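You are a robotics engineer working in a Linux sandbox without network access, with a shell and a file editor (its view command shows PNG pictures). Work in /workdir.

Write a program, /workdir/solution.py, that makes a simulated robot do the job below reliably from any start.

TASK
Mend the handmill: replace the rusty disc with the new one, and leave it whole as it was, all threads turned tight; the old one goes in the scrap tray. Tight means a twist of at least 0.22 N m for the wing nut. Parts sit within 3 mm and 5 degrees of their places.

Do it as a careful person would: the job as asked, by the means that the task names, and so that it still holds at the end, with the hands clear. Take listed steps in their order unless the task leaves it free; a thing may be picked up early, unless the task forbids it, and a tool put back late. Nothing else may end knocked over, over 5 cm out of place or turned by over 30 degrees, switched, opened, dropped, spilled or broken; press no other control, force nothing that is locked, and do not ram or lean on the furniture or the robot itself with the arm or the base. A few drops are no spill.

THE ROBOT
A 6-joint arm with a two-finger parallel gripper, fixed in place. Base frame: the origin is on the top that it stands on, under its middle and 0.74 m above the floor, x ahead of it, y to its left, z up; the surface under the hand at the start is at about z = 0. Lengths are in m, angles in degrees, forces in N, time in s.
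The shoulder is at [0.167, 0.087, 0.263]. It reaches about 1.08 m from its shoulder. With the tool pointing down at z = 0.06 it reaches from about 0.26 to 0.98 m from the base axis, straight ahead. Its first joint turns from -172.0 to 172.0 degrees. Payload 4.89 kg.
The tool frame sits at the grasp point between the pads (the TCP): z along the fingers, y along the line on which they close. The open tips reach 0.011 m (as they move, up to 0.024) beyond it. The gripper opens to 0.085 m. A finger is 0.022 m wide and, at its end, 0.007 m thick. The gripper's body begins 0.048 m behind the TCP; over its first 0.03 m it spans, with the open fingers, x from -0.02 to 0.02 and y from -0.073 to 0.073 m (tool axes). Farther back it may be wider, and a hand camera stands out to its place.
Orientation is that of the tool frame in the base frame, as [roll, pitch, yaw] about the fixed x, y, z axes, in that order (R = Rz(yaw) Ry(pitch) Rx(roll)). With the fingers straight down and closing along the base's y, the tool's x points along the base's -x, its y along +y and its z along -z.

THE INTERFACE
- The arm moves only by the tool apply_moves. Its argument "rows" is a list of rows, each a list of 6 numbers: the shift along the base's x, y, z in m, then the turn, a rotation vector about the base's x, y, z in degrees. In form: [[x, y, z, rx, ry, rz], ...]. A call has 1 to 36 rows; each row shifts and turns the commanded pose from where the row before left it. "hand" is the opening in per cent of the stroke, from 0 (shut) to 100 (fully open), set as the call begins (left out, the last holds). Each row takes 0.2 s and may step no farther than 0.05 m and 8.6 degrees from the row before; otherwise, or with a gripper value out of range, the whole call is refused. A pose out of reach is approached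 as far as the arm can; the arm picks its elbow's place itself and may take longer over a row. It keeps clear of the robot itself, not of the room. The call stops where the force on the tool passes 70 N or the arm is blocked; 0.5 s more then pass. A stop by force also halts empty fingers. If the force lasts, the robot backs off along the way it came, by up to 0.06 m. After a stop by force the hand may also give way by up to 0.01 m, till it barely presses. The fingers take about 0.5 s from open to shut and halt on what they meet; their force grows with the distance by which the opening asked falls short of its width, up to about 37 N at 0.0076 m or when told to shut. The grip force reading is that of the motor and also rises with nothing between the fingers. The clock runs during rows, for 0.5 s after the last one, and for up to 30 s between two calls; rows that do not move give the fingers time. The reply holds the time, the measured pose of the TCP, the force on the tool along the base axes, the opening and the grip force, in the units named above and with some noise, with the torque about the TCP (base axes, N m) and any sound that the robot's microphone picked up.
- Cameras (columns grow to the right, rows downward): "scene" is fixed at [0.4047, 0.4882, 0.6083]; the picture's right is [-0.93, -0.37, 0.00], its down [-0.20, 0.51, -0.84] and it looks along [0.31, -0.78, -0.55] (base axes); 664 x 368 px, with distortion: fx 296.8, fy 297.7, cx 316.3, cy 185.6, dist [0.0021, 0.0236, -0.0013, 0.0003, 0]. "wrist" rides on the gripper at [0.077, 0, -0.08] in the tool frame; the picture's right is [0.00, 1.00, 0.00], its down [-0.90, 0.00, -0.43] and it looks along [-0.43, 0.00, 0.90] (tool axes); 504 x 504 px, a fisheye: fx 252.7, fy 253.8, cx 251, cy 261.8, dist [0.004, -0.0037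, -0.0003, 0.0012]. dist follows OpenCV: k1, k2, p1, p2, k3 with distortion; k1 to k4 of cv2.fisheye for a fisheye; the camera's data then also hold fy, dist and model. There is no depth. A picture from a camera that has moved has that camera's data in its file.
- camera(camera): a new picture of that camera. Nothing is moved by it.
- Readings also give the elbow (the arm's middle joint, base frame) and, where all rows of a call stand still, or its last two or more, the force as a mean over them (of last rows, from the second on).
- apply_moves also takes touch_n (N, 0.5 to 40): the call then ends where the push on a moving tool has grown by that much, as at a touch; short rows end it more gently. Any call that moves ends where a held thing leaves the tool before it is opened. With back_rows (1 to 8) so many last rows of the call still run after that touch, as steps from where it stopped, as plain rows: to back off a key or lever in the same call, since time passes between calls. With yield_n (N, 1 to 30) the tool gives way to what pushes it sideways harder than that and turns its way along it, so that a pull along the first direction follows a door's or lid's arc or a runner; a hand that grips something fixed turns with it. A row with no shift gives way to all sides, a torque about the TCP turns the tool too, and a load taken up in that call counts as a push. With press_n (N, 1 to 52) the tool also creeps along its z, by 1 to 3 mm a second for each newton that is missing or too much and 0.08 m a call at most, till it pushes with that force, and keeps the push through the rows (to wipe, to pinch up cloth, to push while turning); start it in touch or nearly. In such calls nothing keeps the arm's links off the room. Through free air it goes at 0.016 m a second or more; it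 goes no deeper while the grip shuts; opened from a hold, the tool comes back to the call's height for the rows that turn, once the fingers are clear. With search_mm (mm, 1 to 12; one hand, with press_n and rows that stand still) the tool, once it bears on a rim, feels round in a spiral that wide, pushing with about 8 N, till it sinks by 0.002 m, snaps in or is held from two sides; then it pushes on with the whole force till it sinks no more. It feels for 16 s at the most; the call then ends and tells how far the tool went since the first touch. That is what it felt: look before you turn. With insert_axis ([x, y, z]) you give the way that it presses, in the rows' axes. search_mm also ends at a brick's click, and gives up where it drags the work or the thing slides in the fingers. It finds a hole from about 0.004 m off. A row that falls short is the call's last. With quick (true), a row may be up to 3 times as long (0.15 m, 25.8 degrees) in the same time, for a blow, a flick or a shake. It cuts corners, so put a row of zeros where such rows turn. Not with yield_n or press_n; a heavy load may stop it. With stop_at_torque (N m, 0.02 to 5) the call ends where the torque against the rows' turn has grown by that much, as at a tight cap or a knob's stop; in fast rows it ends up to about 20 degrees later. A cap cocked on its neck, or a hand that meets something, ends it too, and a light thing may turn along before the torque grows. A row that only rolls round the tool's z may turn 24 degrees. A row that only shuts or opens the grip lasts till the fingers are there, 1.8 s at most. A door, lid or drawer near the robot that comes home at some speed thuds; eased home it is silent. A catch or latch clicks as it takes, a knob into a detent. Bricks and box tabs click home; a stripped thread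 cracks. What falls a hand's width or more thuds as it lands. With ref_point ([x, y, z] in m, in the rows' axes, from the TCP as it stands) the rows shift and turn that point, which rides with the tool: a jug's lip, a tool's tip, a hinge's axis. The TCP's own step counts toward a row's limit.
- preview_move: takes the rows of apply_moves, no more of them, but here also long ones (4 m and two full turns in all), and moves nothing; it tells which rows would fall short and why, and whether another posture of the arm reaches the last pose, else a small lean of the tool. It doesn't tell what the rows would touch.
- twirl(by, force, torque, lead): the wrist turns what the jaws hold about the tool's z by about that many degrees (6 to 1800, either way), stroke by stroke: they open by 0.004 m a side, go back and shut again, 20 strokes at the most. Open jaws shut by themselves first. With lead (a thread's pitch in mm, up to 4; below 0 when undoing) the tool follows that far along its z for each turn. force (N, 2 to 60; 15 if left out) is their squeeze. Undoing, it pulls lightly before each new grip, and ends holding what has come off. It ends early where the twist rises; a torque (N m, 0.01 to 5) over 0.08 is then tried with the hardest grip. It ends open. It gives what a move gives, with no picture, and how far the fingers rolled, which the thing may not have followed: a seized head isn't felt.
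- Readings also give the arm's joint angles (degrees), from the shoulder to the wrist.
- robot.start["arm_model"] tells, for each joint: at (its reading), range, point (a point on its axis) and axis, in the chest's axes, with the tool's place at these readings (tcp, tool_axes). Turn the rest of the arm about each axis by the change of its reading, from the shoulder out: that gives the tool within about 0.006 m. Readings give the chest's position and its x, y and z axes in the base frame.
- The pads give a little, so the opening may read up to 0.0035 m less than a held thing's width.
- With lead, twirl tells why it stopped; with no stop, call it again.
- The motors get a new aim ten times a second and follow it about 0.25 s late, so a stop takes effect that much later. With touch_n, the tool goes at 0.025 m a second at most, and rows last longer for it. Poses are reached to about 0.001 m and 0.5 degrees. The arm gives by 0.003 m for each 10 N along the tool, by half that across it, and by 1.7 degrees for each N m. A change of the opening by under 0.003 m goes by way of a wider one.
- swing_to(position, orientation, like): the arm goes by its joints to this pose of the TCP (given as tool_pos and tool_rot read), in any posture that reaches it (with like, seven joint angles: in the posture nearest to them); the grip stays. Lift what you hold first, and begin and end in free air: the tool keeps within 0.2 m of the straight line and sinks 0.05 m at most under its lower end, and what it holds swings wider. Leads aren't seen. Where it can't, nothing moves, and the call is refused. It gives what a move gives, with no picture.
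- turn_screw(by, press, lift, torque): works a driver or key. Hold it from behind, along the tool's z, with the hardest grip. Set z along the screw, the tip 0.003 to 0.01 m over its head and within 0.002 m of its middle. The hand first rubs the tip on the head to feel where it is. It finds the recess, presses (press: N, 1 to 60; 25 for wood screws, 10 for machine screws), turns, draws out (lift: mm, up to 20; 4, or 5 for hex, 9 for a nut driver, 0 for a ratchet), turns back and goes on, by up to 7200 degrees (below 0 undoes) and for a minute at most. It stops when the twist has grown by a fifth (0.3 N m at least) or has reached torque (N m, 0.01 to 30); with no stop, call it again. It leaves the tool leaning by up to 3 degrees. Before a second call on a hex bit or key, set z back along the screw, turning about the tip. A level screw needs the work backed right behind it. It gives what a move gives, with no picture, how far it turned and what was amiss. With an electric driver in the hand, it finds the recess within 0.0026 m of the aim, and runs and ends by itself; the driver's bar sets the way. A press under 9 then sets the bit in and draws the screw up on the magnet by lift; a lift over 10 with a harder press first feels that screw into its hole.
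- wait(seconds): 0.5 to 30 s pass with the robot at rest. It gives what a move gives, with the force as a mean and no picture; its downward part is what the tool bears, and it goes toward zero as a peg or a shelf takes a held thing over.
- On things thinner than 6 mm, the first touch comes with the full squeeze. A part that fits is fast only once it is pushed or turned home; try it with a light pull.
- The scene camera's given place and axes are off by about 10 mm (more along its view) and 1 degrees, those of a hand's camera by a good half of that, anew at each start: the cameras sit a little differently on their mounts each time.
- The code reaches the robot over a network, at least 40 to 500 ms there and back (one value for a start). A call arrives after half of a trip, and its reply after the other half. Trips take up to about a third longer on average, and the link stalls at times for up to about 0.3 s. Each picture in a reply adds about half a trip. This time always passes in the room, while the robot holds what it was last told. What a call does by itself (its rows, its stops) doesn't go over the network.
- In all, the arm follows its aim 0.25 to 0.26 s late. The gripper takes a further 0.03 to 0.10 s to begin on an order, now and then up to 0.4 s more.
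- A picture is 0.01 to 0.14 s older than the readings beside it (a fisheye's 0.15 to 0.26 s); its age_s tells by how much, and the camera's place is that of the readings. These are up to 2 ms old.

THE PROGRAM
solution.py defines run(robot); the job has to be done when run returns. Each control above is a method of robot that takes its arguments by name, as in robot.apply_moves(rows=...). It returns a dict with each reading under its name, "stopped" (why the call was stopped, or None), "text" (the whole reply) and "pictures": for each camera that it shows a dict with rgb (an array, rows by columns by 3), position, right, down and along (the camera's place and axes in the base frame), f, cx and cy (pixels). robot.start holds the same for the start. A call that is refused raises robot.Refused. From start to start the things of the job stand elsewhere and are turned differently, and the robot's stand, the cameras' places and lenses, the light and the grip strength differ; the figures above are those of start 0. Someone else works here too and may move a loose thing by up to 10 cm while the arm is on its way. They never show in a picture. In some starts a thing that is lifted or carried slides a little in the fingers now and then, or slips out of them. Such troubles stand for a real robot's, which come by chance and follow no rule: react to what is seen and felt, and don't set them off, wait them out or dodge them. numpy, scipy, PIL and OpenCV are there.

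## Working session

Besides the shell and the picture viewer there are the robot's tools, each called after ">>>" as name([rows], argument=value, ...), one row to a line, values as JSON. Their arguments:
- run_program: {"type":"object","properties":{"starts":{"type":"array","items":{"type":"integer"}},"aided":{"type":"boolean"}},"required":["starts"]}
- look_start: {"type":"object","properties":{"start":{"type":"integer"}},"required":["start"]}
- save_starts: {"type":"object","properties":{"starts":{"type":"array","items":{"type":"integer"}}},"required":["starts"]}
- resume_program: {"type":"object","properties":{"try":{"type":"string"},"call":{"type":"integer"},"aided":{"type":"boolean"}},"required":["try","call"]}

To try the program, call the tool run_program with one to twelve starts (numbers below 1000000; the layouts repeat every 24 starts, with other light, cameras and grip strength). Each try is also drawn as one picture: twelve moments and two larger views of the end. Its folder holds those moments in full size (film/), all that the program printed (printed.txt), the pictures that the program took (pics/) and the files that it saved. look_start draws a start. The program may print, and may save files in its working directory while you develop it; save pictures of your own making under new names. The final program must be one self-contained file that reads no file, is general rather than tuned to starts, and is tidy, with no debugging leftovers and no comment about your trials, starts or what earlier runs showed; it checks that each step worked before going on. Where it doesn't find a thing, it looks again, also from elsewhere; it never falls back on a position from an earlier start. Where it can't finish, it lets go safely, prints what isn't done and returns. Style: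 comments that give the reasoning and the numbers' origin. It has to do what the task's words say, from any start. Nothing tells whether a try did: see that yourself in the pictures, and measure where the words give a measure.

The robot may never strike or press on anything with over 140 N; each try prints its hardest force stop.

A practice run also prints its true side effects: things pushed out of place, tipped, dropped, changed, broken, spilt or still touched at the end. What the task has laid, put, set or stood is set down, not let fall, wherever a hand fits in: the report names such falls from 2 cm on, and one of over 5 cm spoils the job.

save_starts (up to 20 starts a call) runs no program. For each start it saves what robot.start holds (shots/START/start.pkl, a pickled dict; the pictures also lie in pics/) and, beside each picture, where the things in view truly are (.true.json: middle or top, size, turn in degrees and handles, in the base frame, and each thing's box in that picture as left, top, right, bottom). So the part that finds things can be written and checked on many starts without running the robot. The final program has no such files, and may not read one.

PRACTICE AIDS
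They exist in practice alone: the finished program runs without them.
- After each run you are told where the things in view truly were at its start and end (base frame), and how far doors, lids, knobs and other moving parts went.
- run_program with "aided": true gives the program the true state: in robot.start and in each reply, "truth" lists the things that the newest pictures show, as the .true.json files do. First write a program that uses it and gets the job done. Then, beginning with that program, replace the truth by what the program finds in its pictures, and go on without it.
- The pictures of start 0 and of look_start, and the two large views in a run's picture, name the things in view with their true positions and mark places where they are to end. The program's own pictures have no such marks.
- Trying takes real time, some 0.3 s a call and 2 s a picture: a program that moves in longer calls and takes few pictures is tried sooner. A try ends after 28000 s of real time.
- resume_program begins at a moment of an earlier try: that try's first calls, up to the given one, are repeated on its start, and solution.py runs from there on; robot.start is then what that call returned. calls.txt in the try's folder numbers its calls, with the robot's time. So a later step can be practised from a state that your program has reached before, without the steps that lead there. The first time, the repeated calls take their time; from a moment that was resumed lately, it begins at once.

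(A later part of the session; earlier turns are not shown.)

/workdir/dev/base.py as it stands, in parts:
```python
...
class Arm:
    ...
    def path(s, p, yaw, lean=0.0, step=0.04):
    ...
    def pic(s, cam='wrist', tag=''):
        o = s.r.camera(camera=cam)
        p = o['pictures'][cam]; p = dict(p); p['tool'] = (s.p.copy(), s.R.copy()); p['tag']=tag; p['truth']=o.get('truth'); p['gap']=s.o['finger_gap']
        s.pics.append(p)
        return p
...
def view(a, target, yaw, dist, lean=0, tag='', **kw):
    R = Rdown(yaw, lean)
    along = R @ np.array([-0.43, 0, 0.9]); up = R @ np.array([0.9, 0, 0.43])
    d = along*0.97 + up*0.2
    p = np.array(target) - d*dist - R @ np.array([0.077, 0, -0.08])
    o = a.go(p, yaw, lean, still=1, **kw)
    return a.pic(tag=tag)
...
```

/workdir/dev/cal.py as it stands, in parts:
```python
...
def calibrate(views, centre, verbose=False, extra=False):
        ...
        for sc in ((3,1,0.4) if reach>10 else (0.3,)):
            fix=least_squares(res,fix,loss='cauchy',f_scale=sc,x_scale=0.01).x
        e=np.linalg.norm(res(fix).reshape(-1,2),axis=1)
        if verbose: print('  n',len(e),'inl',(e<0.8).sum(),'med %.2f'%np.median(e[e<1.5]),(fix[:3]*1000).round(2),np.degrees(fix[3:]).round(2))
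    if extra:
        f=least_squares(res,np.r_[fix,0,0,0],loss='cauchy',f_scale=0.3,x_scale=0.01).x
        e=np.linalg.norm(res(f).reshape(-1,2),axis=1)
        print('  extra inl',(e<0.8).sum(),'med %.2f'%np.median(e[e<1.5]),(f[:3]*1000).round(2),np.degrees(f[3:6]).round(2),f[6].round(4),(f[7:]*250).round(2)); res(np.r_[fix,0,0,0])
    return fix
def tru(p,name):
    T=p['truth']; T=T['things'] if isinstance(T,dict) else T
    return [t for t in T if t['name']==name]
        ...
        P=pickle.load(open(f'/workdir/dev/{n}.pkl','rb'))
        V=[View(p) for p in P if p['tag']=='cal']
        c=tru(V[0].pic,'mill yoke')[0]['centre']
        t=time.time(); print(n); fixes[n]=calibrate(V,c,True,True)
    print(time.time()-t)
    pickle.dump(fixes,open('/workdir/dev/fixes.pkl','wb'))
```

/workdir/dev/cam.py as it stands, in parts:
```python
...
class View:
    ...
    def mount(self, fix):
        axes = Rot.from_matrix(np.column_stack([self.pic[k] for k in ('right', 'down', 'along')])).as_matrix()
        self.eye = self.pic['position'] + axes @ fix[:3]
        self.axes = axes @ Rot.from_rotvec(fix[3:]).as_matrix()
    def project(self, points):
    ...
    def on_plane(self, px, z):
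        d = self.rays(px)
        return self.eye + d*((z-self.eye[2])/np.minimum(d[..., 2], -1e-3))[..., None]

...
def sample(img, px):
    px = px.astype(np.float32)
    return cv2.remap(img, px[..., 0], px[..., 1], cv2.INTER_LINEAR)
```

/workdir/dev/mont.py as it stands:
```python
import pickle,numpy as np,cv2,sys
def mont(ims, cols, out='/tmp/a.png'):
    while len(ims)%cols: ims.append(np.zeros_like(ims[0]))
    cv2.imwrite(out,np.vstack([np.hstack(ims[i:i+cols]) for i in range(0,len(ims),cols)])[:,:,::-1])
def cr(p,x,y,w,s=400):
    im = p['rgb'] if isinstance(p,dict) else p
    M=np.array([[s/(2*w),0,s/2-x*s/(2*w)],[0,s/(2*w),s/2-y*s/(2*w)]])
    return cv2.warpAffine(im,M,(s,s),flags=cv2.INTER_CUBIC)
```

```bash
cd /workdir; sed -i "s/if p\['tag'\]=='cal'\]/if p['tag'] in ('cal','mill','disc0','startwrist','nutdown')]/; s/c=tru(V\[0\].pic,'mill yoke')\[0\]\['centre'\]/c=np.array(tru(V[1].pic,'mill yoke')[0]['centre'])/" dev/cal.py; python3 dev/cal.py 2>&1 | tail -38
```

```text
p008
  n 1808 inl 1147 med 0.37 [ 1.95 -5.22 -8.6 ] [-0.21  0.5  -0.01]
  n 1769 inl 1250 med 0.23 [ 1.84 -5.35 -8.6 ] [-0.23  0.52 -0.01]
  extra inl 1259 med 0.23 [ 2.06 -5.23 -8.44] [-0.24  0.62 -0.02] -0.0006 [0.54 0.09]
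s1
  n 1467 inl 884 med 0.48 [ 0.96  2.15 11.41] [ 0.74  0.36 -0.35]
  n 1273 inl 871 med 0.49 [ 1.11  2.16 11.38] [ 0.74  0.34 -0.37]
  extra inl 885 med 0.47 [ 0.93  3.08 10.59] [ 0.47  0.33 -0.34] 0.0016 [-0.1   1.63]
s2
  n 2153 inl 1514 med 0.41 [ 0.15 -2.95 -4.11] [ 0.48 -0.   -0.59]
  n 2128 inl 1604 med 0.34 [ 0.23 -3.   -4.14] [ 0.48 -0.01 -0.58]
  extra inl 1606 med 0.34 [ 0.41 -2.65 -4.48] [ 0.37  0.08 -0.58] 0.0008 [0.49 0.63]
s3
  n 913 inl 469 med 0.54 [-0.31 -3.69  4.56] [ 0.27 -0.26 -0.46]
  n 722 inl 441 med 0.55 [ 0.04 -3.63  4.5 ] [ 0.28 -0.31 -0.48]
  extra inl 427 med 0.57 [ 0.68 -3.85  6.05] [ 0.28  0.16 -0.42] -0.0029 [ 2.39 -0.07]
s4
  n 2457 inl 1576 med 0.44 [-3.88  4.33  5.43] [ 0.3  -0.53  0.48]
  n 2106 inl 1534 med 0.42 [-3.78  4.34  5.35] [ 0.29 -0.55  0.48]
  extra inl 1539 med 0.42 [-3.83  4.31  5.42] [ 0.3  -0.59  0.48] -0.0001 [-0.22 -0.02]
s5
  n 2379 inl 1535 med 0.44 [ 1.42  3.34 -2.91] [-0.44 -0.04 -0.24]
  n 2042 inl 1490 med 0.37 [ 1.64  3.33 -2.97] [-0.45 -0.06 -0.24]
  extra inl 1489 med 0.37 [ 1.61  3.68 -3.61] [-0.51 -0.06 -0.24] 0.0015 [0.   0.47]
s6
  n 1216 inl 664 med 0.35 [ 1.9  -0.91 -1.56] [-0.54 -0.03  0.2 ]
  n 951 inl 686 med 0.30 [ 2.   -0.96 -1.76] [-0.56 -0.04  0.19]
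  extra inl 692 med 0.31 [ 2.13 -1.2  -1.41] [-0.49  0.04  0.18] -0.0007 [ 0.39 -0.42]
s7
  n 1595 inl 1032 med 0.35 [-5.19 -6.4   0.8 ] [ 0.42 -0.29 -0.3 ]
  n 1404 inl 1047 med 0.25 [-5.08 -6.43  0.76] [ 0.41 -0.31 -0.31]
  extra inl 1051 med 0.26 [-4.83 -5.84  0.12] [ 0.24 -0.19 -0.3 ] 0.0014 [0.62 1.06]
s8
  n 1201 inl 809 med 0.48 [ 8.37  0.27 -0.51] [ 0.05 -0.46 -0.32]
  n 1072 inl 823 med 0.48 [ 8.33  0.24 -0.49] [ 0.04 -0.45 -0.32]
  extra inl 844 med 0.44 [ 7.82 -0.79  1.29] [ 0.47 -0.47 -0.31] -0.0033 [-0.32 -2.25]
2.5338292121887207
```

```bash
cd /workdir; python3 - <<'EOF'
s=open('dev/cal.py').read()
s=s.replace("    return fix\n","""    if extra==2:
        def res2(f):
            W=np.zeros((len(ia),3)); out=np.zeros((len(ia),2))
            for k,v in enumerate(views):
                v.mount(f[:6]+f[6+6*k:12+6*k])
                W[ia==k]=v.on_plane(pa[ia==k],0)
            for k,v in enumerate(views): out[ib==k]=v.project(W[ib==k])-pb[ib==k]
            return np.r_[out.ravel(), (f[6:].reshape(-1,6)/[0.001,0.001,0.001,0.003,0.003,0.003]).ravel()*0.3]
        f=least_squares(res2,np.r_[fix,np.zeros(6*len(views))],loss='soft_l1',f_scale=0.1,x_scale=0.01).x
        f=least_squares(res2,f,loss='cauchy',f_scale=0.3,x_scale=0.01).x
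        e=np.linalg.norm(res2(f)[:2*len(ia)].reshape(-1,2),axis=1)
        print('  perview inl',(e<0.8).sum(),'med %.2f'%np.median(e[e<1.5]),(f[:3]*1000).round(2),np.degrees(f[3:6]).round(2))
        d=f[6:].reshape(-1,6); print(np.c_[d[:,:3]*1000,np.degrees(d[:,3:])].round(2))
    return fix
""")
open('dev/cal.py','w').write(s)
EOF
python3 - <<'EOF'
import sys; sys.path.insert(0,'/workdir/dev')
from cal import *
np.set_printoptions(suppress=True,linewidth=200)
for n in ('s4','s8'):
    P=pickle.load(open(f'/workdir/dev/{n}.pkl','rb'))
    V=[View(p) for p in P if p['tag'] in ('cal','mill','disc0','startwrist')]
    calibrate(V,np.array(tru(V[1].pic,'mill yoke')[0]['centre']),False,2)
    print([v.pic['age_s'] for v in V])
    M=np.array([np.r_[p['tool'][1].T@(p['position']-p['tool'][0])*1000, np.degrees(Rot.from_matrix(p['tool'][1].T@np.column_stack([p[k] for k in ('right','down','along')])).as_rotvec())] for p in P[1:]])
    print(M.mean(0).round(2),M.std(0).round(2))
EOF
```

```text
  extra inl 1539 med 0.42 [-3.83  4.31  5.42] [ 0.3  -0.59  0.48] -0.0001 [-0.22 -0.02]
  perview inl 1648 med 0.26 [-3.39  4.69  4.83] [ 0.35 -0.6   0.43]
[[ 0.47 -0.29 -1.23 -0.23 -0.12 -0.01]
 [ 0.05  0.11  0.21  0.13 -0.04 -0.1 ]
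 [-0.51 -0.21 -0.18 -0.14 -0.03  0.02]
 [ 0.11  0.7   0.19 -0.1   0.05  0.08]
 [ 0.11 -0.12 -0.24  0.01  0.12  0.09]
 [-0.05 -0.27  0.06 -0.    0.18  0.04]
 [-0.81 -0.01  0.06  0.1   0.   -0.08]
 [ 0.32  0.3   0.47  0.09 -0.08 -0.04]]
[0.244, 0.244, 0.235, 0.219, 0.246, 0.235, 0.215, 0.223]
[ 77.05   0.1  -79.24 -19.96 -20.    88.37] [0.23 0.29 0.18 0.02 0.04 0.04]
  extra inl 844 med 0.44 [ 7.82 -0.79  1.29] [ 0.47 -0.47 -0.31] -0.0033 [-0.32 -2.25]
  perview inl 905 med 0.19 [8.41 0.56 1.2 ] [ 0.23 -0.32 -0.66]
[[ 0.26  0.18  0.26  0.14 -0.15 -0.05]
 [-0.23 -0.19 -0.25 -0.03 -0.   -0.06]
 [ 0.19 -0.38  0.11 -0.07 -0.12 -0.02]
 [-0.52  0.16  0.07 -0.11  0.02  0.06]
 [ 0.2   0.16  0.02  0.    0.02  0.05]
 [ 0.07 -0.33  0.   -0.06  0.01 -0.  ]
 [-0.28  0.07  0.    0.12  0.05 -0.02]
 [ 0.22  3.53 -0.21  0.06  0.1   0.05]]
[0.183, 0.189, 0.165, 0.169, 0.186, 0.187, 0.194, 0.166]
[ 77.02   0.13 -79.18 -19.98 -20.01  88.37] [0.28 0.29 0.31 0.03 0.05 0.05]
```

```bash
cd /workdir; python3 - <<'EOF'
import sys; sys.path.insert(0,'/workdir/dev')
from cal import *
from mont import *
def warm(rgb):
    f=cv2.GaussianBlur(rgb.astype(np.float32),(0,0),0.6)+4
    return np.log(f[...,0]/f[...,2])
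def vis(w): return cv2.applyColorMap(np.clip((w+0.2)/1.4*255,0,255).astype(np.uint8),cv2.COLORMAP_TURBO)[:,:,::-1]
A=[];B=[]
P=pickle.load(open('dev/p009.pkl','rb'))
L=[(P[12],200,220,110)]
for n,t in (('s2','mill'),('s6','mill'),('s7','disc'),('s5','cal')):
    Q=pickle.load(open(f'dev/{n}.pkl','rb')); p=[q for q in Q if q['tag']==t][0]
    L.append((p,252,190,120) if t!='cal' else (p,252,220,240))
for p,x,y,w in L:
    A.append(cr(p,x,y,w,340)); B.append(cr(np.ascontiguousarray(vis(warm(p['rgb']))),x,y,w,340))
mont(A+B,5)
EOF
```

```text
(no output)
```

View /tmp/a.png

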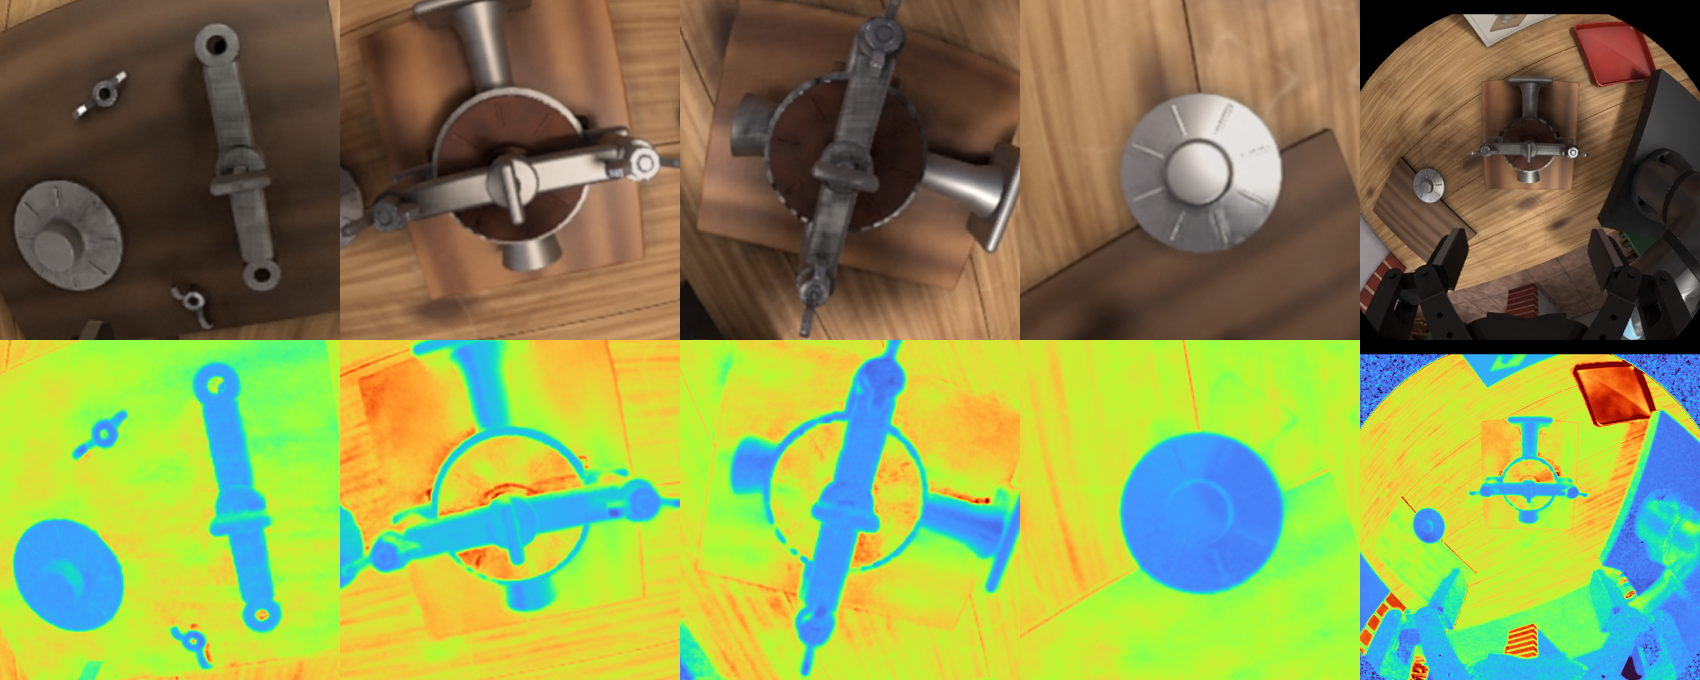

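```bash
cd /workdir; cp runs/003_start0/pics.pkl dev/p003.pkl; cp runs/005_start0/pics.pkl dev/p005.pkl; cat > dev/slice.py <<'EOF'
import sys; sys.path.insert(0,'/workdir/dev')
from cal import *
from mont import *
FIX=pickle.load(open('/workdir/dev/fixes.pkl','rb'))
def load(n): return pickle.load(open(f'/workdir/dev/{n}.pkl','rb'))
def slice_(v,o,e1,e2,r1,r2,s,step=10,gain=1.5):
    a=np.arange(r1[0]*s,r1[1]*s)/s; b=np.arange(r2[1]*s,r2[0]*s,-1)/s
    A,B=np.meshgrid(a,b); G=np.array(o)+A[...,None]*np.array(e1)/1000+B[...,None]*np.array(e2)/1000
    px=v.project(G).astype(np.float32)
    im=cv2.remap(v.rgb,px[...,0],px[...,1],cv2.INTER_CUBIC); im=np.clip(255*(im/255.)**(1/gain),0,255).astype(np.uint8)
    for x in range(int(np.ceil(r1[0]/step))*step,r1[1],step):
        for y in range(int(np.ceil(r2[0]/step))*step,r2[1],step):
            cv2.circle(im,(int((x-r1[0])*s),int((r2[1]-y)*s)),1,(0,255,255) if x and y else (255,0,0),-1)
        if x%(2*step)==0: cv2.putText(im,str(x),(int((x-r1[0])*s)-8,12),0,0.4,(0,255,0),1)
    for y in range(int(np.ceil(r2[0]/step))*step,r2[1],step):
        if y%(2*step)==0: cv2.putText(im,str(y),(0,int((r2[1]-y)*s)+4),0,0.4,(0,255,0),1)
    return im
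def ax(yaw):
    a=np.radians(yaw); return np.array([np.cos(a),np.sin(a),0]),np.array([-np.sin(a),np.cos(a),0])
Z=np.array([0,0,1.])
EOF
python3 - <<'EOF'
import sys; sys.path.insert(0,'/workdir/dev')
from slice import *
f=FIX['p008']; P3=load('p003'); P5=load('p005'); P10=load('p010'); P9=load('p009')
ux,uy=ax(-171.8); c=np.array([0.3247,-0.0636,0])
a=slice_(View(P3[3],f),c,ux,Z,(-95,95),(65,165),5)
b=slice_(View(P9[13],f),[0.5903,0.098,0.06],*ax(67),(-95,95),(-22,22),5)
n=slice_(View(P5[6],f),[0.6392-0.0025,0.001,0.01],ax(91)[0],Z,(-25,25),(-8,32),9,5,2)
n2=slice_(View(P5[4],f),[0.6392,0.001,0.022],*ax(91),(-25,25),(-15,15),9,5,2)
L=np.vstack([a,b]); R=np.vstack([n,n2]); R=np.vstack([R,np.zeros((L.shape[0]-R.shape[0],R.shape[1],3),np.uint8)])
top=np.hstack([L,R])
m=[slice_(View(P3[0],f),c+[0,0,0.086],ux,uy,(-85,90),(-85,125),2.666),slice_(View(P10[2],f),c+[0,0,0.078],ux,uy,(-85,90),(-85,125),2.666),slice_(View(P10[4],f),c+[0,0,0.078],ux,uy,(-85,90),(-85,125),2.666)]
m=np.hstack(m)[:,:1400]
cv2.imwrite('/tmp/a.png',np.vstack([top,m])[:,:,::-1])
EOF
```

```text
(no output)
```

View /tmp/a.png

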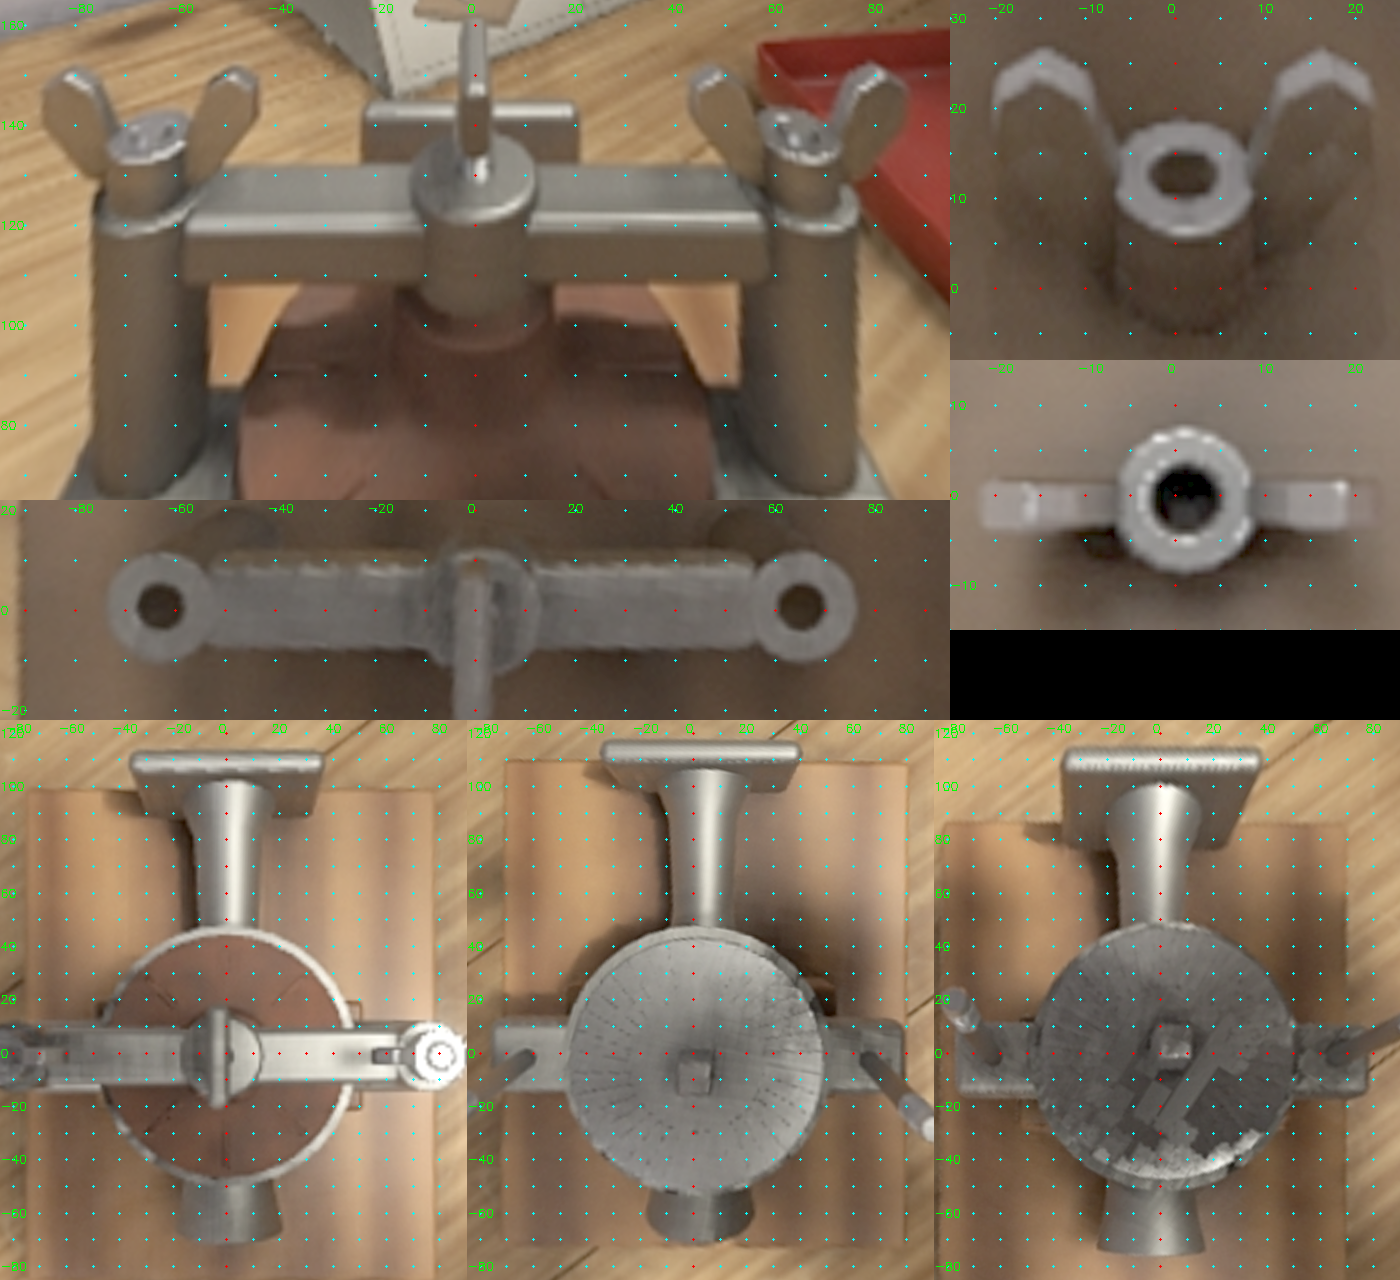

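```bash
cd /workdir; python3 - <<'EOF'
import sys; sys.path.insert(0,'/workdir/dev')
from slice import *
import json,os
np.set_printoptions(precision=2,suppress=True,linewidth=200)
def col(v,pts):
    px=v.project(np.array(pts))[None]; c=sample(cv2.GaussianBlur(v.rgb,(0,0),0.7),px)[0].astype(float)+2
    c=np.median(c,0); return np.array([np.log(c[0]/c[2]),np.log(c[0]/c[1]),c.mean()/100])
for n in ['p008']+[f's{i}' for i in range(1,9)]:
    P=load(n); p=[q for q in P if q['tag']=='cal'][1]; v=View(p,FIX[n])
    y=tru(p,'mill yoke')[0]; ux,uy=ax(y['yaw']); c=np.array(y['centre'])*[1,1,0]
    ang=np.linspace(0,6.28,40)
    ring=lambda c,r,z:[c*[1,1,0]+[r*np.cos(a),r*np.sin(a),z] for a in ang]
    out=[col(v,[c+ux*x+uy*yy for x in np.linspace(-.1,.1,20) for yy in (-.14,-.16)]),col(v,[c+ux*x+Z*0.126 for x in (-.04,-.03,.03,.04)]),col(v,ring(c,.035,.093)),col(v,[c+ux*x+uy*yy+Z*.016 for x in (-.08,-.06,.06,.08) for yy in(-.09,.09)])]
    t=tru(p,'scrap tray'); out.append(col(v,ring(np.array(t[0].get('top',t[0].get('centre'))),.04,.004)) if t else 0)
    q=[q for q in P if q['tag'] in('disc0','nutdown')][0]; v=View(q,FIX[n]); b=tru(q,'mill parts board')
    out.append(col(v,ring(np.array(b[0]['centre']),.07,.01)) if b else 0)
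    print(n,*[f'{k}{o}' for k,o in zip(('tab','steel','rust','base','tray','brd'),out)])
EOF
```

```text
p008 tab[0.68 0.27 1.21] steel[0.13 0.04 0.74] rust[0.74 0.46 0.36] base[0.76 0.37 0.82] tray[0.   0.   0.02] brd[0.56 0.28 0.41]
s1 tab[0.56 0.25 1.86] steel[0.05 0.03 2.28] rust[0.54 0.38 1.05] base[0.62 0.32 1.49] tray[0.99 0.9  1.28] brd[0.5  0.28 0.88]
s2 tab[0.65 0.31 1.38] steel[0.14 0.08 1.76] rust[0.65 0.44 0.78] base[0.7  0.37 1.16] tray[1.08 0.97 0.96] brd[0.63 0.35 0.46]
s3 tab[0.56 0.24 1.48] steel[0.07 0.03 1.82] rust[0.56 0.36 0.85] base[0.63 0.31 1.18] tray[1.06 0.94 1.07] brd[0.5  0.26 0.94]
s4 tab[0.53 0.23 1.53] steel[ 0.02 -0.    1.92] rust[0.53 0.35 0.9 ] base[0.65 0.3  1.32] tray[0.93 0.85 1.21] brd[0.42 0.23 0.9 ]
s5 tab[0.57 0.25 1.42] steel[0.03 0.02 1.29] rust[0.44 0.28 0.63] base[0.64 0.35 1.  ] tray[1.02 0.92 1.01] brd[0.51 0.27 0.78]
s6 tab[0.59 0.26 1.52] steel[0.05 0.05 0.88] rust[0.6  0.42 0.49] base[0.7  0.39 0.96] tray[0.98 0.9  1.11] brd[0.5  0.28 0.68]
s7 tab[0.59 0.28 1.58] steel[0.08 0.04 1.98] rust[0.57 0.38 0.92] base[0.66 0.33 1.35] tray[1.11 0.98 1.06] brd[0.59 0.32 0.64]
s8 tab[0.57 0.25 1.66] steel[0.05 0.04 1.8 ] rust[0.57 0.41 0.87] base[0.68 0.39 0.82] tray[1.   0.92 1.16] brd[0.47 0.29 0.77]
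```

```bash
cd /workdir; cat > dev/vis.py <<'EOF'
import numpy as np, cv2
from scipy.optimize import least_squares
from scipy.spatial import ConvexHull
from scipy.spatial.transform import Rotation as Rot
import cam
from cam import grid, sample
UP=np.array([0,0,1.])
class Pose:
    def __init__(self, t=(0,0,0), R=np.eye(3)):
        self.t, self.R = np.array(t, float), np.array(R, float)
    @staticmethod
    def level(t, yaw): return Pose(t, Rot.from_euler('z', yaw, degrees=True).as_matrix())
    def __call__(self, p): return np.asarray(p) @ self.R.T + self.t
    def __mul__(self, o): return Pose(self(o.t), self.R @ o.R)
    def inv(self): return Pose(-self.R.T @ self.t, self.R.T)
    @property
    def yaw(self): return np.degrees(np.arctan2(self.R[1,0], self.R[0,0]))
    @property
    def tilt(self): return np.degrees(np.arccos(np.clip(self.R[2,2], -1, 1)))
    def __repr__(self): return f'<{(self.t*1000).round(1)} yaw {self.yaw:.1f} tilt {self.tilt:.1f}>'
STEEL, DULL, VAGUE = 1, 2, 3
class Solid:
    def __init__(self, corners, finish=STEEL):
        self.corners = np.array(corners, float)/1000; self.finish = finish
        planes = np.unique(ConvexHull(self.corners).equations.round(7), axis=0)
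        self.normals, self.offsets = planes[:, :3], planes[:, 3]
        self.middle = (self.corners.min(0)+self.corners.max(0))/2
        self.radius = np.linalg.norm(self.corners-self.middle, axis=1).max()
def rod(rings, x=0, finish=STEEL, sides=20):
    a = np.arange(sides)*2*np.pi/sides
    return Solid([(x+r*np.cos(b), r*np.sin(b), z) for r, z in rings for b in a], finish)
def pipe(rings, z):
    a = np.arange(20)*np.pi/10
    return Solid([(r*np.cos(b), y, z+r*np.sin(b)) for r, y in rings for b in a])
def box(xs, ys, zs, finish=STEEL):
    return Solid([(x, y, z) for x in xs for y in ys for z in zs], finish)
D=dict(hub=7.8,hole=3.7,wy=2.5,eye=11,eh=4.6,bar=9,barz=48,boss=12,bossz=53,tab=14,tabz=78,tabx=4,disc=45,rimz=4,conez=9,rim=49,millz=86,lugx=78,lugy=14,lugz=78,fx=38,fy0=106,fy1=116,fz=84,axz=50,col=12,col2=18,sp0=17,sp1=22,spy=-82,studz=140)
def models(D):
    d=type('D',(),D)
    nut=[rod([(d.hub,0),(d.hub,12)]), rod([(d.hole,-0.05),(d.hole,12.05)],finish=DULL)]+[Solid([(s*x,y,z) for y in (-d.wy,d.wy) for x,z in ((6,3),(17,10),(21,16),(21,19.5),(15.5,24),(11,20),(6,10))]) for s in (-1,1)]
    yoke=[box((-56,56),(-d.bar,d.bar),(36,d.barz)), rod([(d.boss,34.5),(d.boss,d.bossz)]), rod([(4,53),(4,62)]), box((-d.tabx,d.tabx),(-d.tab,d.tab),(60,d.tabz))]
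    for x in (-64,64): yoke+=[rod([(d.eye,0),(d.eye,50)],x), rod([(d.eh,-0.05),(d.eh,50.05)],x,DULL)]
    disc=lambda f:[rod([(d.disc,0),(d.disc,d.rimz),(16,d.conez)],finish=f,sides=40), rod([(16,5),(16,26)],finish=f)]
    body=[rod([(d.rim,74),(d.rim,d.millz)],sides=40), box((-d.lugx,d.lugx),(-d.lugy,d.lugy),(66,d.lugz)), box((-d.fx,d.fx),(d.fy0,d.fy1),(16,d.fz)),
          pipe([(d.col,0),(d.col,80)],d.axz), pipe([(d.col,80),(d.col2,106)],d.axz), pipe([(d.sp0,-45),(d.sp1,d.spy)],d.axz)]+[rod([(4,78),(4,d.studz)],x) for x in (-64,64)]
    return dict(nut=nut,yoke=yoke,new=disc(STEEL),old=disc(DULL),body=body)
M=models(D)

class View(cam.View):
    MODE=0
    def __init__(self, pic, fix=np.zeros(6)):
        super().__init__(pic, fix)
        f = cv2.GaussianBlur(self.rgb.astype(np.float32), (0,0), 0.6)+4
        self.warm = np.log(f[...,0]/f[...,2])
        self.lin = (f[...,0]-1.08*f[...,2])
        h,w=self.warm.shape; y,x=np.mgrid[:h,:w]
        self.seen = (np.hypot(x-self.centre[0],y-self.centre[1])<262).astype(np.float32)

def trace(view, scene, px):
    rays = view.rays(px).reshape(-1,3)
    depth = np.full(len(rays), np.inf); owner = np.full(len(rays), -1); look = np.zeros(len(rays), int)
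    for k,(solids,pose) in enumerate(scene):
        eye, d = pose.inv()(view.eye), rays @ pose.R
        for s in solids:
            c = s.middle-eye
            near = np.flatnonzero(c@c-(d@c)**2 < s.radius**2)
            slope = d[near] @ s.normals.T + 1e-12
            t = -(s.normals @ eye + s.offsets)/slope
            front = np.where(slope<0, t, -np.inf)
            enter = front.max(1, initial=-np.inf)
            hit = (enter < np.where(slope>0, t, np.inf).min(1, initial=np.inf)) & (enter < depth[near])
            i, face = near[hit], front[hit].argmax(1)
            depth[i], owner[i], look[i] = enter[hit], k, s.finish
            if s.finish == STEEL:
                bounce = rays[i,2] - 2*slope[hit, face]*(s.normals[face] @ pose.R[2])
                look[i[bounce < -0.3]] = DULL
    return [a.reshape(px.shape[:-1]) for a in (depth, owner, look)]

def outline(view, scene, own):
    corners = view.project(np.vstack([pose(s.corners) for solids,pose in scene[:own] for s in solids]))
    lo = np.maximum(corners.min(0)-8, 0); hi = np.minimum(corners.max(0)+8, view.warm.shape[::-1])
    if (hi-lo).min() < 8: return np.zeros((0,3)), np.zeros((0,2))
    step = max(0.5, np.sqrt(np.prod(hi-lo))/220)
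    px = np.dstack(np.meshgrid(np.arange(lo[0],hi[0],step), np.arange(lo[1],hi[1],step)))
    depth, owner, look = trace(view, scene, px)
    mine = ((look==STEEL)&(owner<own)).astype(np.uint8)
    vague = ((look==VAGUE)|((look==STEEL)&(owner>=own))|(sample(view.seen,px)<1)).astype(np.uint8)
    n = 2*int(2.5/step)+1
    edge = (mine > cv2.erode(mine, cv2.getStructuringElement(cv2.MORPH_CROSS,(3,3)))) & (cv2.dilate(vague, np.ones((n,n)))==0)
    gy, gx = np.gradient(cv2.GaussianBlur(mine.astype(np.float32),(0,0),1.5))
    edge &= np.hypot(gx,gy) > 0.15
    out = -np.c_[gx[edge], gy[edge]]; out /= np.linalg.norm(out,axis=1,keepdims=True)
    at = px[edge] + out*step*0.5*np.abs(out).max(1,keepdims=True)
    return view.eye + view.rays(at)*depth[edge][:,None], out

def edges(view, px, out, reach):
    s = np.arange(-reach-1.5, reach+1.51, 0.5)
    P=px[:,None]+s[None,:,None]*out[:,None]
    line = sample(view.warm, P)
    rise = line[:,4:]-line[:,:-4]; s = s[2:-2]
    best = 1+(rise*np.exp(-0.5*(s/reach)**2))[:,1:-1].argmax(1)
    i=np.arange(len(px))
    a,b,c = (rise[i,best+k] for k in (-1,0,1))
    ok=(b>0.09)&(b>=a-0.01)&(b>=c-0.01)
    return s[best]+0.5*np.clip(0.5*(a-c)/np.minimum(a-2*b+c,-1e-6),-1,1), ok

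def fit(views, parts, pose, sigma, axes=np.eye(3), pivot=(0,0,0), others=(), reaches=(8,4,2.5,2), dbg=None):
    """parts: list of (solids, pose in the moving frame); sigma: mm and degrees"""
    sigma = np.array(sigma,float)*np.r_[[0.001]*3,[np.pi/180]*3]
    start, x = pose, np.zeros(6); about = pose(pivot)
    def moved(x):
        R = Rot.from_rotvec(axes @ (x*sigma)[3:]).as_matrix()
        return Pose(about + axes @ (x*sigma)[:3] + R @ (start.t-about), R @ start.R)
    for reach in reaches:
        pose = moved(x); marks=[]
        for v in views:
            P, out = outline(v, [(s,pose*p) for s,p in parts]+list(others)+getattr(v,'hand',[]), len(parts))
            if len(P): marks.append((v, pose.inv()(P), out))
        if not marks: return pose, 0.0, None
        for r in (reach, max(2,reach/2)):
            pose = moved(x); aims=[]
            for v,P,out in marks:
                px = v.project(pose(P)); s, ok = edges(v, px, out, r)
                aims.append(((px*out).sum(1)+s, ok))
            def miss(x):
                q = moved(x)
                return np.concatenate([((v.project(q(P))*out).sum(1)-aim)*ok for (v,P,out),(aim,ok) in zip(marks,aims)])
            for _ in range(4):
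                e = miss(x); J = np.column_stack([(miss(x+d*1e-3)-e)*1e3 for d in np.eye(6)])
                w = 0.1/(1+(e/(0.25*r))**2)
                x = x - np.linalg.solve((J.T*w)@J+np.eye(6), (J.T*w)@e+x)
    e = miss(x); ok = np.concatenate([a[1] for a in aims])
    if dbg is not None: dbg.append((marks,aims,moved(x)))
    return moved(x), float(np.mean(ok&(abs(e)<1.2))), (e,ok)
def overlay(dbg,k=0,size=450):
    marks,aims,pose=dbg[-1]; v,P,out=marks[k]; aim,ok=aims[k]
    px=v.project(pose(P)); e=(px*out).sum(1)-aim
    c=(px.min(0)+px.max(0))/2; w=(px.max(0)-px.min(0)).max()/2+8; s=size/(2*w)
    im=cv2.warpAffine(v.rgb,np.array([[s,0,size/2-c[0]*s],[0,s,size/2-c[1]*s]]),(size,size),flags=cv2.INTER_CUBIC)
    im=np.clip(255*(im/255.)**0.7,0,255).astype(np.uint8)
    for p,ee,o in zip(px,e,ok):
        q=((p-c)*s+size/2).round().astype(int)
        cv2.circle(im,tuple(map(int,q)),0,(255,0,255) if not o else (0,255,0) if abs(ee)<0.7 else (255,0,0) if ee>0 else (0,90,255),-1)
    return im
EOF
cat > dev/t1.py <<'EOF'
import sys; sys.path.insert(0,'/workdir/dev')
from slice import *
from vis import *
import vis
np.set_printoptions(suppress=True,linewidth=200)
f=FIX['p008']; P9=load('p009'); P10=load('p010'); P5=load('p005')
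I=Pose(); at=lambda z:Pose([0,0,z])
def cases(M):
    mill=Pose.level([0.3247,-0.0636,0],-171.8)
    full=[(M['body'],I),(M['old'],at(0.086)),(M['yoke'],at(0.078))]+[(M['nut'],Pose([x,0,0.128])) for x in (-.064,.064)]
    C=[('bare',[View(p,f) for p in P10[2:6]],[(M['body'],I)],mill,(5,5,0,0,0,3)),
       ('noyoke',[View(p,f) for p in P9[15:17]],full[:2],mill,(5,5,0,0,0,3)),
       ('yoke',[View(p,f) for p in P9[12:15]],[(M['yoke'],I)],Pose.level([0.590,0.098,0.01],67),(5,5,0,0,0,3)),
       ('nut',[View(p,f) for p in P5[4:7]],[(M['nut'],I)],Pose.level([0.639,0.001,0.01],91),(5,5,0,0,0,3))]
    for n in ('s1','s2','s4','s6','s8'):
        Q=load(n); V=[View(p,FIX[n]) for p in Q if p['tag']=='mill']; y=tru(V[0].pic,'mill yoke')[0]
        C.append((n,V,full,Pose.level(np.array(y['centre'])*[1,1,0],y['yaw']),(5,5,0,0,0,3)))
        V=[View(p,FIX[n]) for p in Q if p['tag']=='disc']; y=tru(V[0].pic,'new disc')[0]
        C.append((n+'d',V,[(M['new'],I)],Pose.level(np.array(y['centre'])-[0,0,0.013],y['yaw']),(5,5,0,0,0,0)))
    return C
if __name__=='__main__':
    ims=[]
    for name,V,parts,p0,sg in cases(M):
        dbg=[]; t=time.time(); p,sc,_=fit(V,parts,p0,sg,dbg=dbg); t=time.time()-t
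        one=[fit([v],parts,p,sg,reaches=(3,2))[0] for v in V]
        print(name,p0,p,'%.2f %.1fs'%(sc,t),[((q.t-p.t)[:2]*1000).round(1).tolist()+[round(float(q.yaw-p.yaw),1)] for q in one])
        if len(ims)<6: ims.append(overlay(dbg))
    mont(ims,3)
EOF
python3 dev/t1.py
```

```text
bare <[324.7 -63.6   0. ] yaw -171.8 tilt 0.0> <[324.4 -62.2   0. ] yaw -172.1 tilt 0.0> 0.36 0.4s [[-1.1, -1.1, 0.4], [-0.2, -0.0, 0.1], [-0.1, 1.2, 0.2], [0.3, 0.3, -0.0]]
noyoke <[324.7 -63.6   0. ] yaw -171.8 tilt 0.0> <[324.2 -62.6   0. ] yaw -171.8 tilt 0.0> 0.49 0.2s [[-0.1, -0.4, 0.4], [0.2, 0.1, -0.0]]
yoke <[590.  98.  10.] yaw 67.0 tilt 0.0> <[590.3  99.   10. ] yaw 66.9 tilt 0.0> 0.61 0.2s [[-0.3, 0.3, -0.1], [0.4, 0.3, 0.1], [-0.0, -0.4, 0.1]]
nut <[639.   1.  10.] yaw 91.0 tilt 0.0> <[639.3   2.   10. ] yaw 92.5 tilt 0.0> 0.46 0.1s [[0.6, -0.0, -0.9], [-0.5, 0.0, -0.5], [-0.7, -0.1, -1.0]]
s1 <[436. -72.   0.] yaw -76.0 tilt 0.0> <[436.6 -71.9   0. ] yaw -76.5 tilt 0.0> 0.47 0.3s [[0.3, -0.1, 0.0], [-0.3, 0.1, 0.1]]
s1d <[297. 171.  10.] yaw 9.0 tilt 0.0> <[297.7 172.9  10. ] yaw 9.0 tilt 0.0> 0.58 0.3s [[0.1, -0.1, 0.0], [-0.0, -0.0, 0.0]]
s2 <[171. 488.   0.] yaw 45.0 tilt 0.0> <[171.4 488.5   0. ] yaw 44.6 tilt 0.0> 0.46 0.3s [[-0.0, 0.1, 0.1], [-0.0, -0.1, -0.0]]
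s2d <[ 41. 358.   0.] yaw 9.0 tilt 0.0> <[ 41.  358.7   0. ] yaw 9.0 tilt 0.0> 0.76 0.2s [[-0.1, 0.1, 0.0], [0.4, -0.2, 0.0]]
s4 <[399.   3.   0.] yaw -43.0 tilt 0.0> <[399.3   2.8   0. ] yaw -43.3 tilt 0.0> 0.55 0.2s [[0.1, 0.1, -0.2], [0.1, -0.2, 0.2]]
s4d <[322. 319.  10.] yaw 118.0 tilt 0.0> <[322.5 318.6  10. ] yaw 118.0 tilt 0.0> 0.94 0.2s [[-0.2, -0.1, 0.0], [0.3, 0.1, 0.0]]
s6 <[299. 168.   0.] yaw -127.0 tilt 0.0> <[299.5 168.2   0. ] yaw -127.0 tilt 0.0> 0.49 0.2s [[0.2, -0.0, -0.1], [-0.4, 0.0, 0.2]]
s6d <[370. 434.  10.] yaw 79.0 tilt 0.0> <[370.9 435.1  10. ] yaw 79.0 tilt 0.0> 0.46 0.3s [[-0.0, 0.0, 0.0], [-0.6, -0.3, 0.0]]
s8 <[ 365. -204.    0.] yaw 142.0 tilt 0.0> <[ 364.8 -205.     0. ] yaw 141.9 tilt 0.0> 0.54 0.2s [[0.1, -0.1, 0.1], [-0.1, 0.2, -0.1]]
s8d <[ 771. -344.   10.] yaw -100.0 tilt 0.0> <[ 772.  -344.6   10. ] yaw -100.0 tilt 0.0> 0.58 0.2s [[0.0, 0.2, 0.0], [0.0, -0.2, 0.0]]
```

View /tmp/a.png

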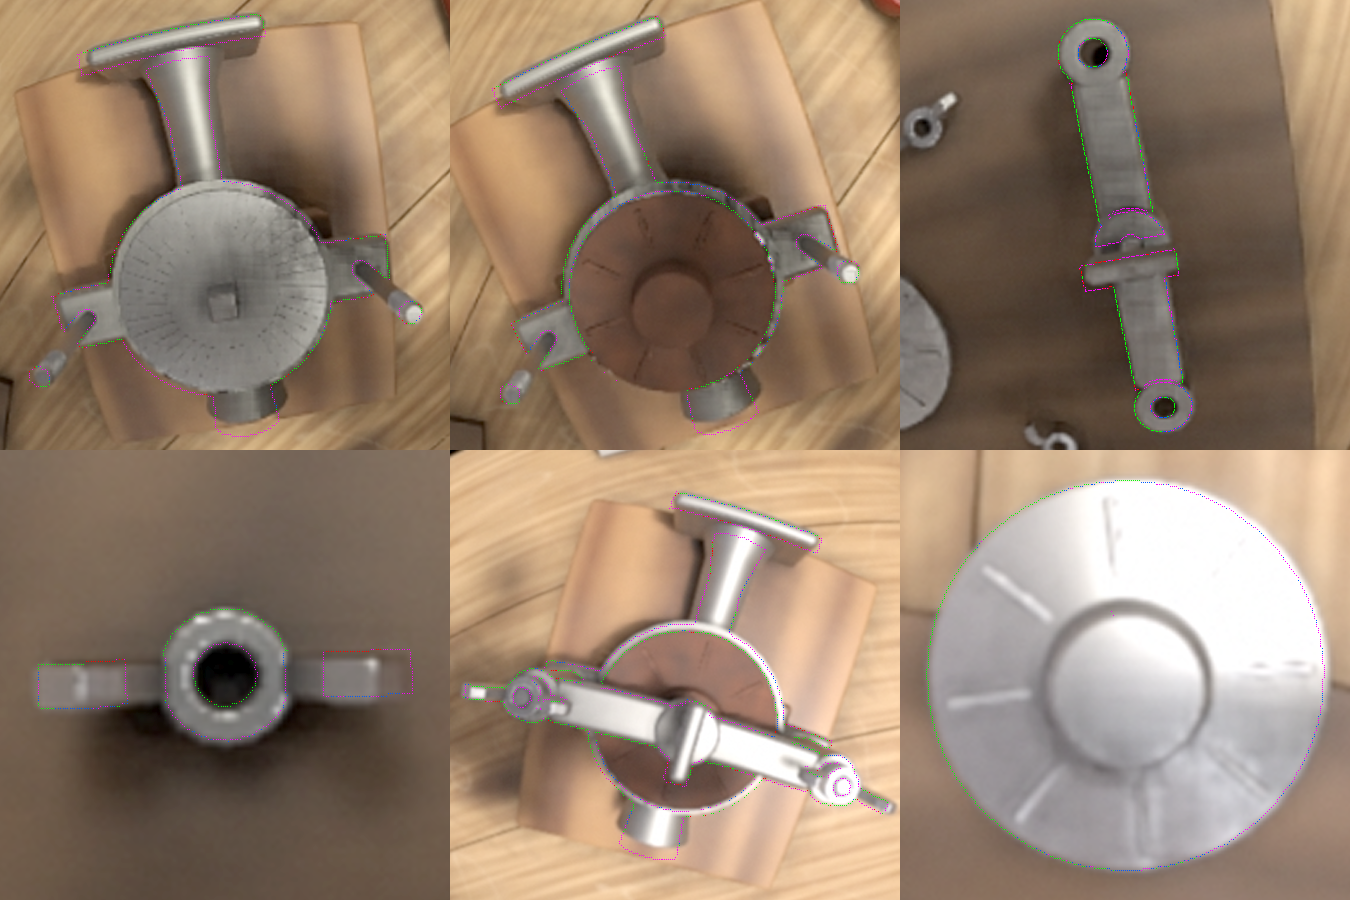

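```bash
cd /workdir; python3 - <<'EOF'
s=open('dev/vis.py').read()
s=s.replace("""    line = sample(view.warm, P)
""","""    line = sample(view.warm, P)
    if View.MODE:
        line = sample(view.lin, P); line = line/sample(view.blue,P)[:,-6:].mean(1,keepdims=True)*0.65
""")
s=s.replace("self.lin = (f[...,0]-1.08*f[...,2])","""g={0:1,1:1,2:2.2}[View.MODE]
        self.lin = (f[...,0]**g-(1.08*f[...,2])**g)/g; self.blue=f[...,2]**g""")
open('dev/vis.py','w').write(s)
EOF
cat > dev/t2.py <<'EOF'
from t1 import *
for mode in (0,1,2):
    View.MODE=mode; out=[]
    for name,V,parts,p0,sg in cases(M):
        if name[-1]!='d' and name not in('yoke','nut'): continue
        p,sc,(e,ok)=fit(V,parts,p0,sg,reaches=(8,4,4))
        out.append('%s %.2f±%.2f ok%.2f'%(name,np.median(e[ok]),1.48*np.median(abs(e[ok]-np.median(e[ok]))),ok.mean()))
    print(mode,' | '.join(out))
EOF
cd dev; python3 t2.py
```

```text
0 yoke -0.13±0.65 ok0.68 | nut -0.09±0.87 ok0.55 | s1d -0.53±0.59 ok0.69 | s2d 0.29±0.41 ok0.84 | s4d -0.32±0.36 ok0.95 | s6d -0.76±0.60 ok0.62 | s8d -0.65±0.60 ok0.71
1 yoke 0.20±0.63 ok0.67 | nut -0.03±0.95 ok0.65 | s1d -0.50±0.42 ok0.96 | s2d 0.34±0.31 ok0.81 | s4d 0.21±0.37 ok0.99 | s6d -0.30±0.38 ok0.83 | s8d -0.31±0.27 ok0.88
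2 yoke 0.46±1.01 ok0.40 | nut 0.42±1.09 ok0.55 | s1d 0.16±0.45 ok0.92 | s2d 0.22±0.60 ok0.62 | s4d 0.69±0.48 ok0.66 | s6d 0.69±0.55 ok0.67 | s8d 0.45±0.24 ok0.81
```

```bash
cd /workdir; python3 - <<'EOF'
s=open('dev/vis.py').read()
i=s.index('def edges('); j=s.index('def fit(')
s=s[:i]+'''def edges(view, px, out, reach):
    s = np.arange(-reach-2, reach+2.01, 0.5)
    line = sample(view.tint, px[:,None]+s[None,:,None]*out[:,None])
    chroma, blue = line[...,0], line[...,1]
    rise = chroma[:,4:]-chroma[:,:-4]; s = s[3:-3]
    a, b, c = rise[:,:-2], rise[:,1:-1], rise[:,2:]
    strength = b/blue[:,6:]
    peaks = (b>=a)&(b>c)&(strength>0.11)
    best = (peaks*b*np.exp(-0.5*(s/reach)**2)).argmax(1)
    a,b,c,ok = (m[np.arange(len(px)),best] for m in (a,b,c,peaks))
    return s[best]+0.5*np.clip(0.5*(a-c)/np.minimum(a-2*b+c,-1e-6),-1,1), ok

'''+s[j:]
i=s.index('        g={0:1'); j=s.index('        h,w=self.warm.shape')
s=s[:i]+"        self.tint = np.dstack([f[...,0]-1.08*f[...,2], f[...,2]])\n"+s[j:]
s=s.replace("start, x = pose, np.zeros(6)","start, x = pose, np.zeros(7)").replace("(x*sigma)[3:]","(x[:6]*sigma)[3:]").replace("(x*sigma)[:3]","(x[:6]*sigma)[:3]")
s=s.replace(".sum(1)-aim)*ok for",".sum(1)+0.1*x[6]-aim)*ok for").replace("np.eye(6)","np.eye(7)")
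s=s.replace("bounce < -0.3","bounce < -0.55")
s=s.replace("tabz=78,","tabz=76,").replace("spy=-82","spy=-76")
open('dev/vis.py','w').write(s)
EOF
cat > dev/tune.py <<'EOF'
from t1 import *
D=dict(vis.D)
groups={'body':(['rim','millz','lugx','lugy','lugz','fx','fy0','fy1','fz','axz','col','col2','sp0','sp1','spy','studz'],('bare','noyoke','s1','s2','s4','s6','s8')),
 'yoke':(['eye','eh','bar','barz','boss','bossz','tab','tabz','tabx'],('yoke','s1','s2','s4','s6','s8')),
 'disc':(['rimz'],('s1d','s2d','s4d','s6d','s8d','noyoke')), 'nut':(['hub','hole','wy'],('nut',))}
base={c[0]:c for c in cases(M)}
poses={n:[fit([v],c[2],fit(c[1],c[2],c[3],c[4])[0],c[4],reaches=(3,))[0] for v in c[1]] for n,c in base.items()}
import functools
_load=load
def parts(n,M):
    full=[(M['body'],I),(M['old'],at(0.086)),(M['yoke'],at(0.078))]+[(M['nut'],Pose([x,0,0.128])) for x in (-.064,.064)]
    return {'bare':full[:1],'noyoke':full[:2],'yoke':[(M['yoke'],I)],'nut':[(M['nut'],I)]}.get(n,[(M['new'],I)] if n[-1]=='d' else full)
def cost(D,names):
    M=models(D); tot=0
    for n in names:
        c=base[n]; p,sc,(e,ok)=fit(c[1],parts(n,M),poses[n][0],c[4],reaches=(3,))
        tot+=np.mean(ok/(1+(e/0.7)**2))
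    return tot/len(names)
for step in (2,1,0.5):
  for g,(keys,names) in groups.items():
    best=cost(D,names)
    for k in keys:
        for sg in (1,-1):
            moved=False
            while True:
                E=dict(D); E[k]=round(E[k]+sg*step*(0.4 if g=='nut' or k in('eh','eye') else 1),2); c=cost(E,names)
                if c>best+0.0015: best=c; D=E; moved=True
                else: break
            if moved: break
    print(step,g,'%.3f'%best,{k:D[k] for k in keys},flush=True)
EOF
cd dev; timeout 570 python3 tune.py
```

```text
2 body 0.465 {'rim': 49, 'millz': 86, 'lugx': 78, 'lugy': 14, 'lugz': 76, 'fx': 36, 'fy0': 108, 'fy1': 116, 'fz': 82, 'axz': 48, 'col': 14, 'col2': 18, 'sp0': 17, 'sp1': 22, 'spy': -76, 'studz': 142}
2 yoke 0.500 {'eye': 11, 'eh': 4.6, 'bar': 9, 'barz': 48, 'boss': 12, 'bossz': 51, 'tab': 14, 'tabz': 74, 'tabx': 4}
2 disc 0.687 {'rimz': 4}
2 nut 0.452 {'hub': 7.8, 'hole': 4.5, 'wy': 2.5}
1 body 0.469 {'rim': 49, 'millz': 86, 'lugx': 78, 'lugy': 14, 'lugz': 76, 'fx': 36, 'fy0': 108, 'fy1': 116, 'fz': 82, 'axz': 47, 'col': 14, 'col2': 18, 'sp0': 17, 'sp1': 22, 'spy': -76, 'studz': 142}
1 yoke 0.510 {'eye': 11, 'eh': 4.6, 'bar': 9, 'barz': 48, 'boss': 13, 'bossz': 51, 'tab': 14, 'tabz': 74, 'tabx': 3}
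1 disc 0.692 {'rimz': 5}
1 nut 0.469 {'hub': 7.4, 'hole': 4.5, 'wy': 2.5}
0.5 body 0.467 {'rim': 49, 'millz': 86, 'lugx': 78, 'lugy': 13.5, 'lugz': 76, 'fx': 36, 'fy0': 108, 'fy1': 116, 'fz': 82, 'axz': 47, 'col': 14, 'col2': 18, 'sp0': 17, 'sp1': 22, 'spy': -76, 'studz': 142}
0.5 yoke 0.515 {'eye': 11, 'eh': 4.6, 'bar': 8.5, 'barz': 49.5, 'boss': 13, 'bossz': 51, 'tab': 14, 'tabz': 74, 'tabx': 3}
0.5 disc 0.698 {'rimz': 4.5}
0.5 nut 0.472 {'hub': 7.4, 'hole': 4.7, 'wy': 2.5}
```

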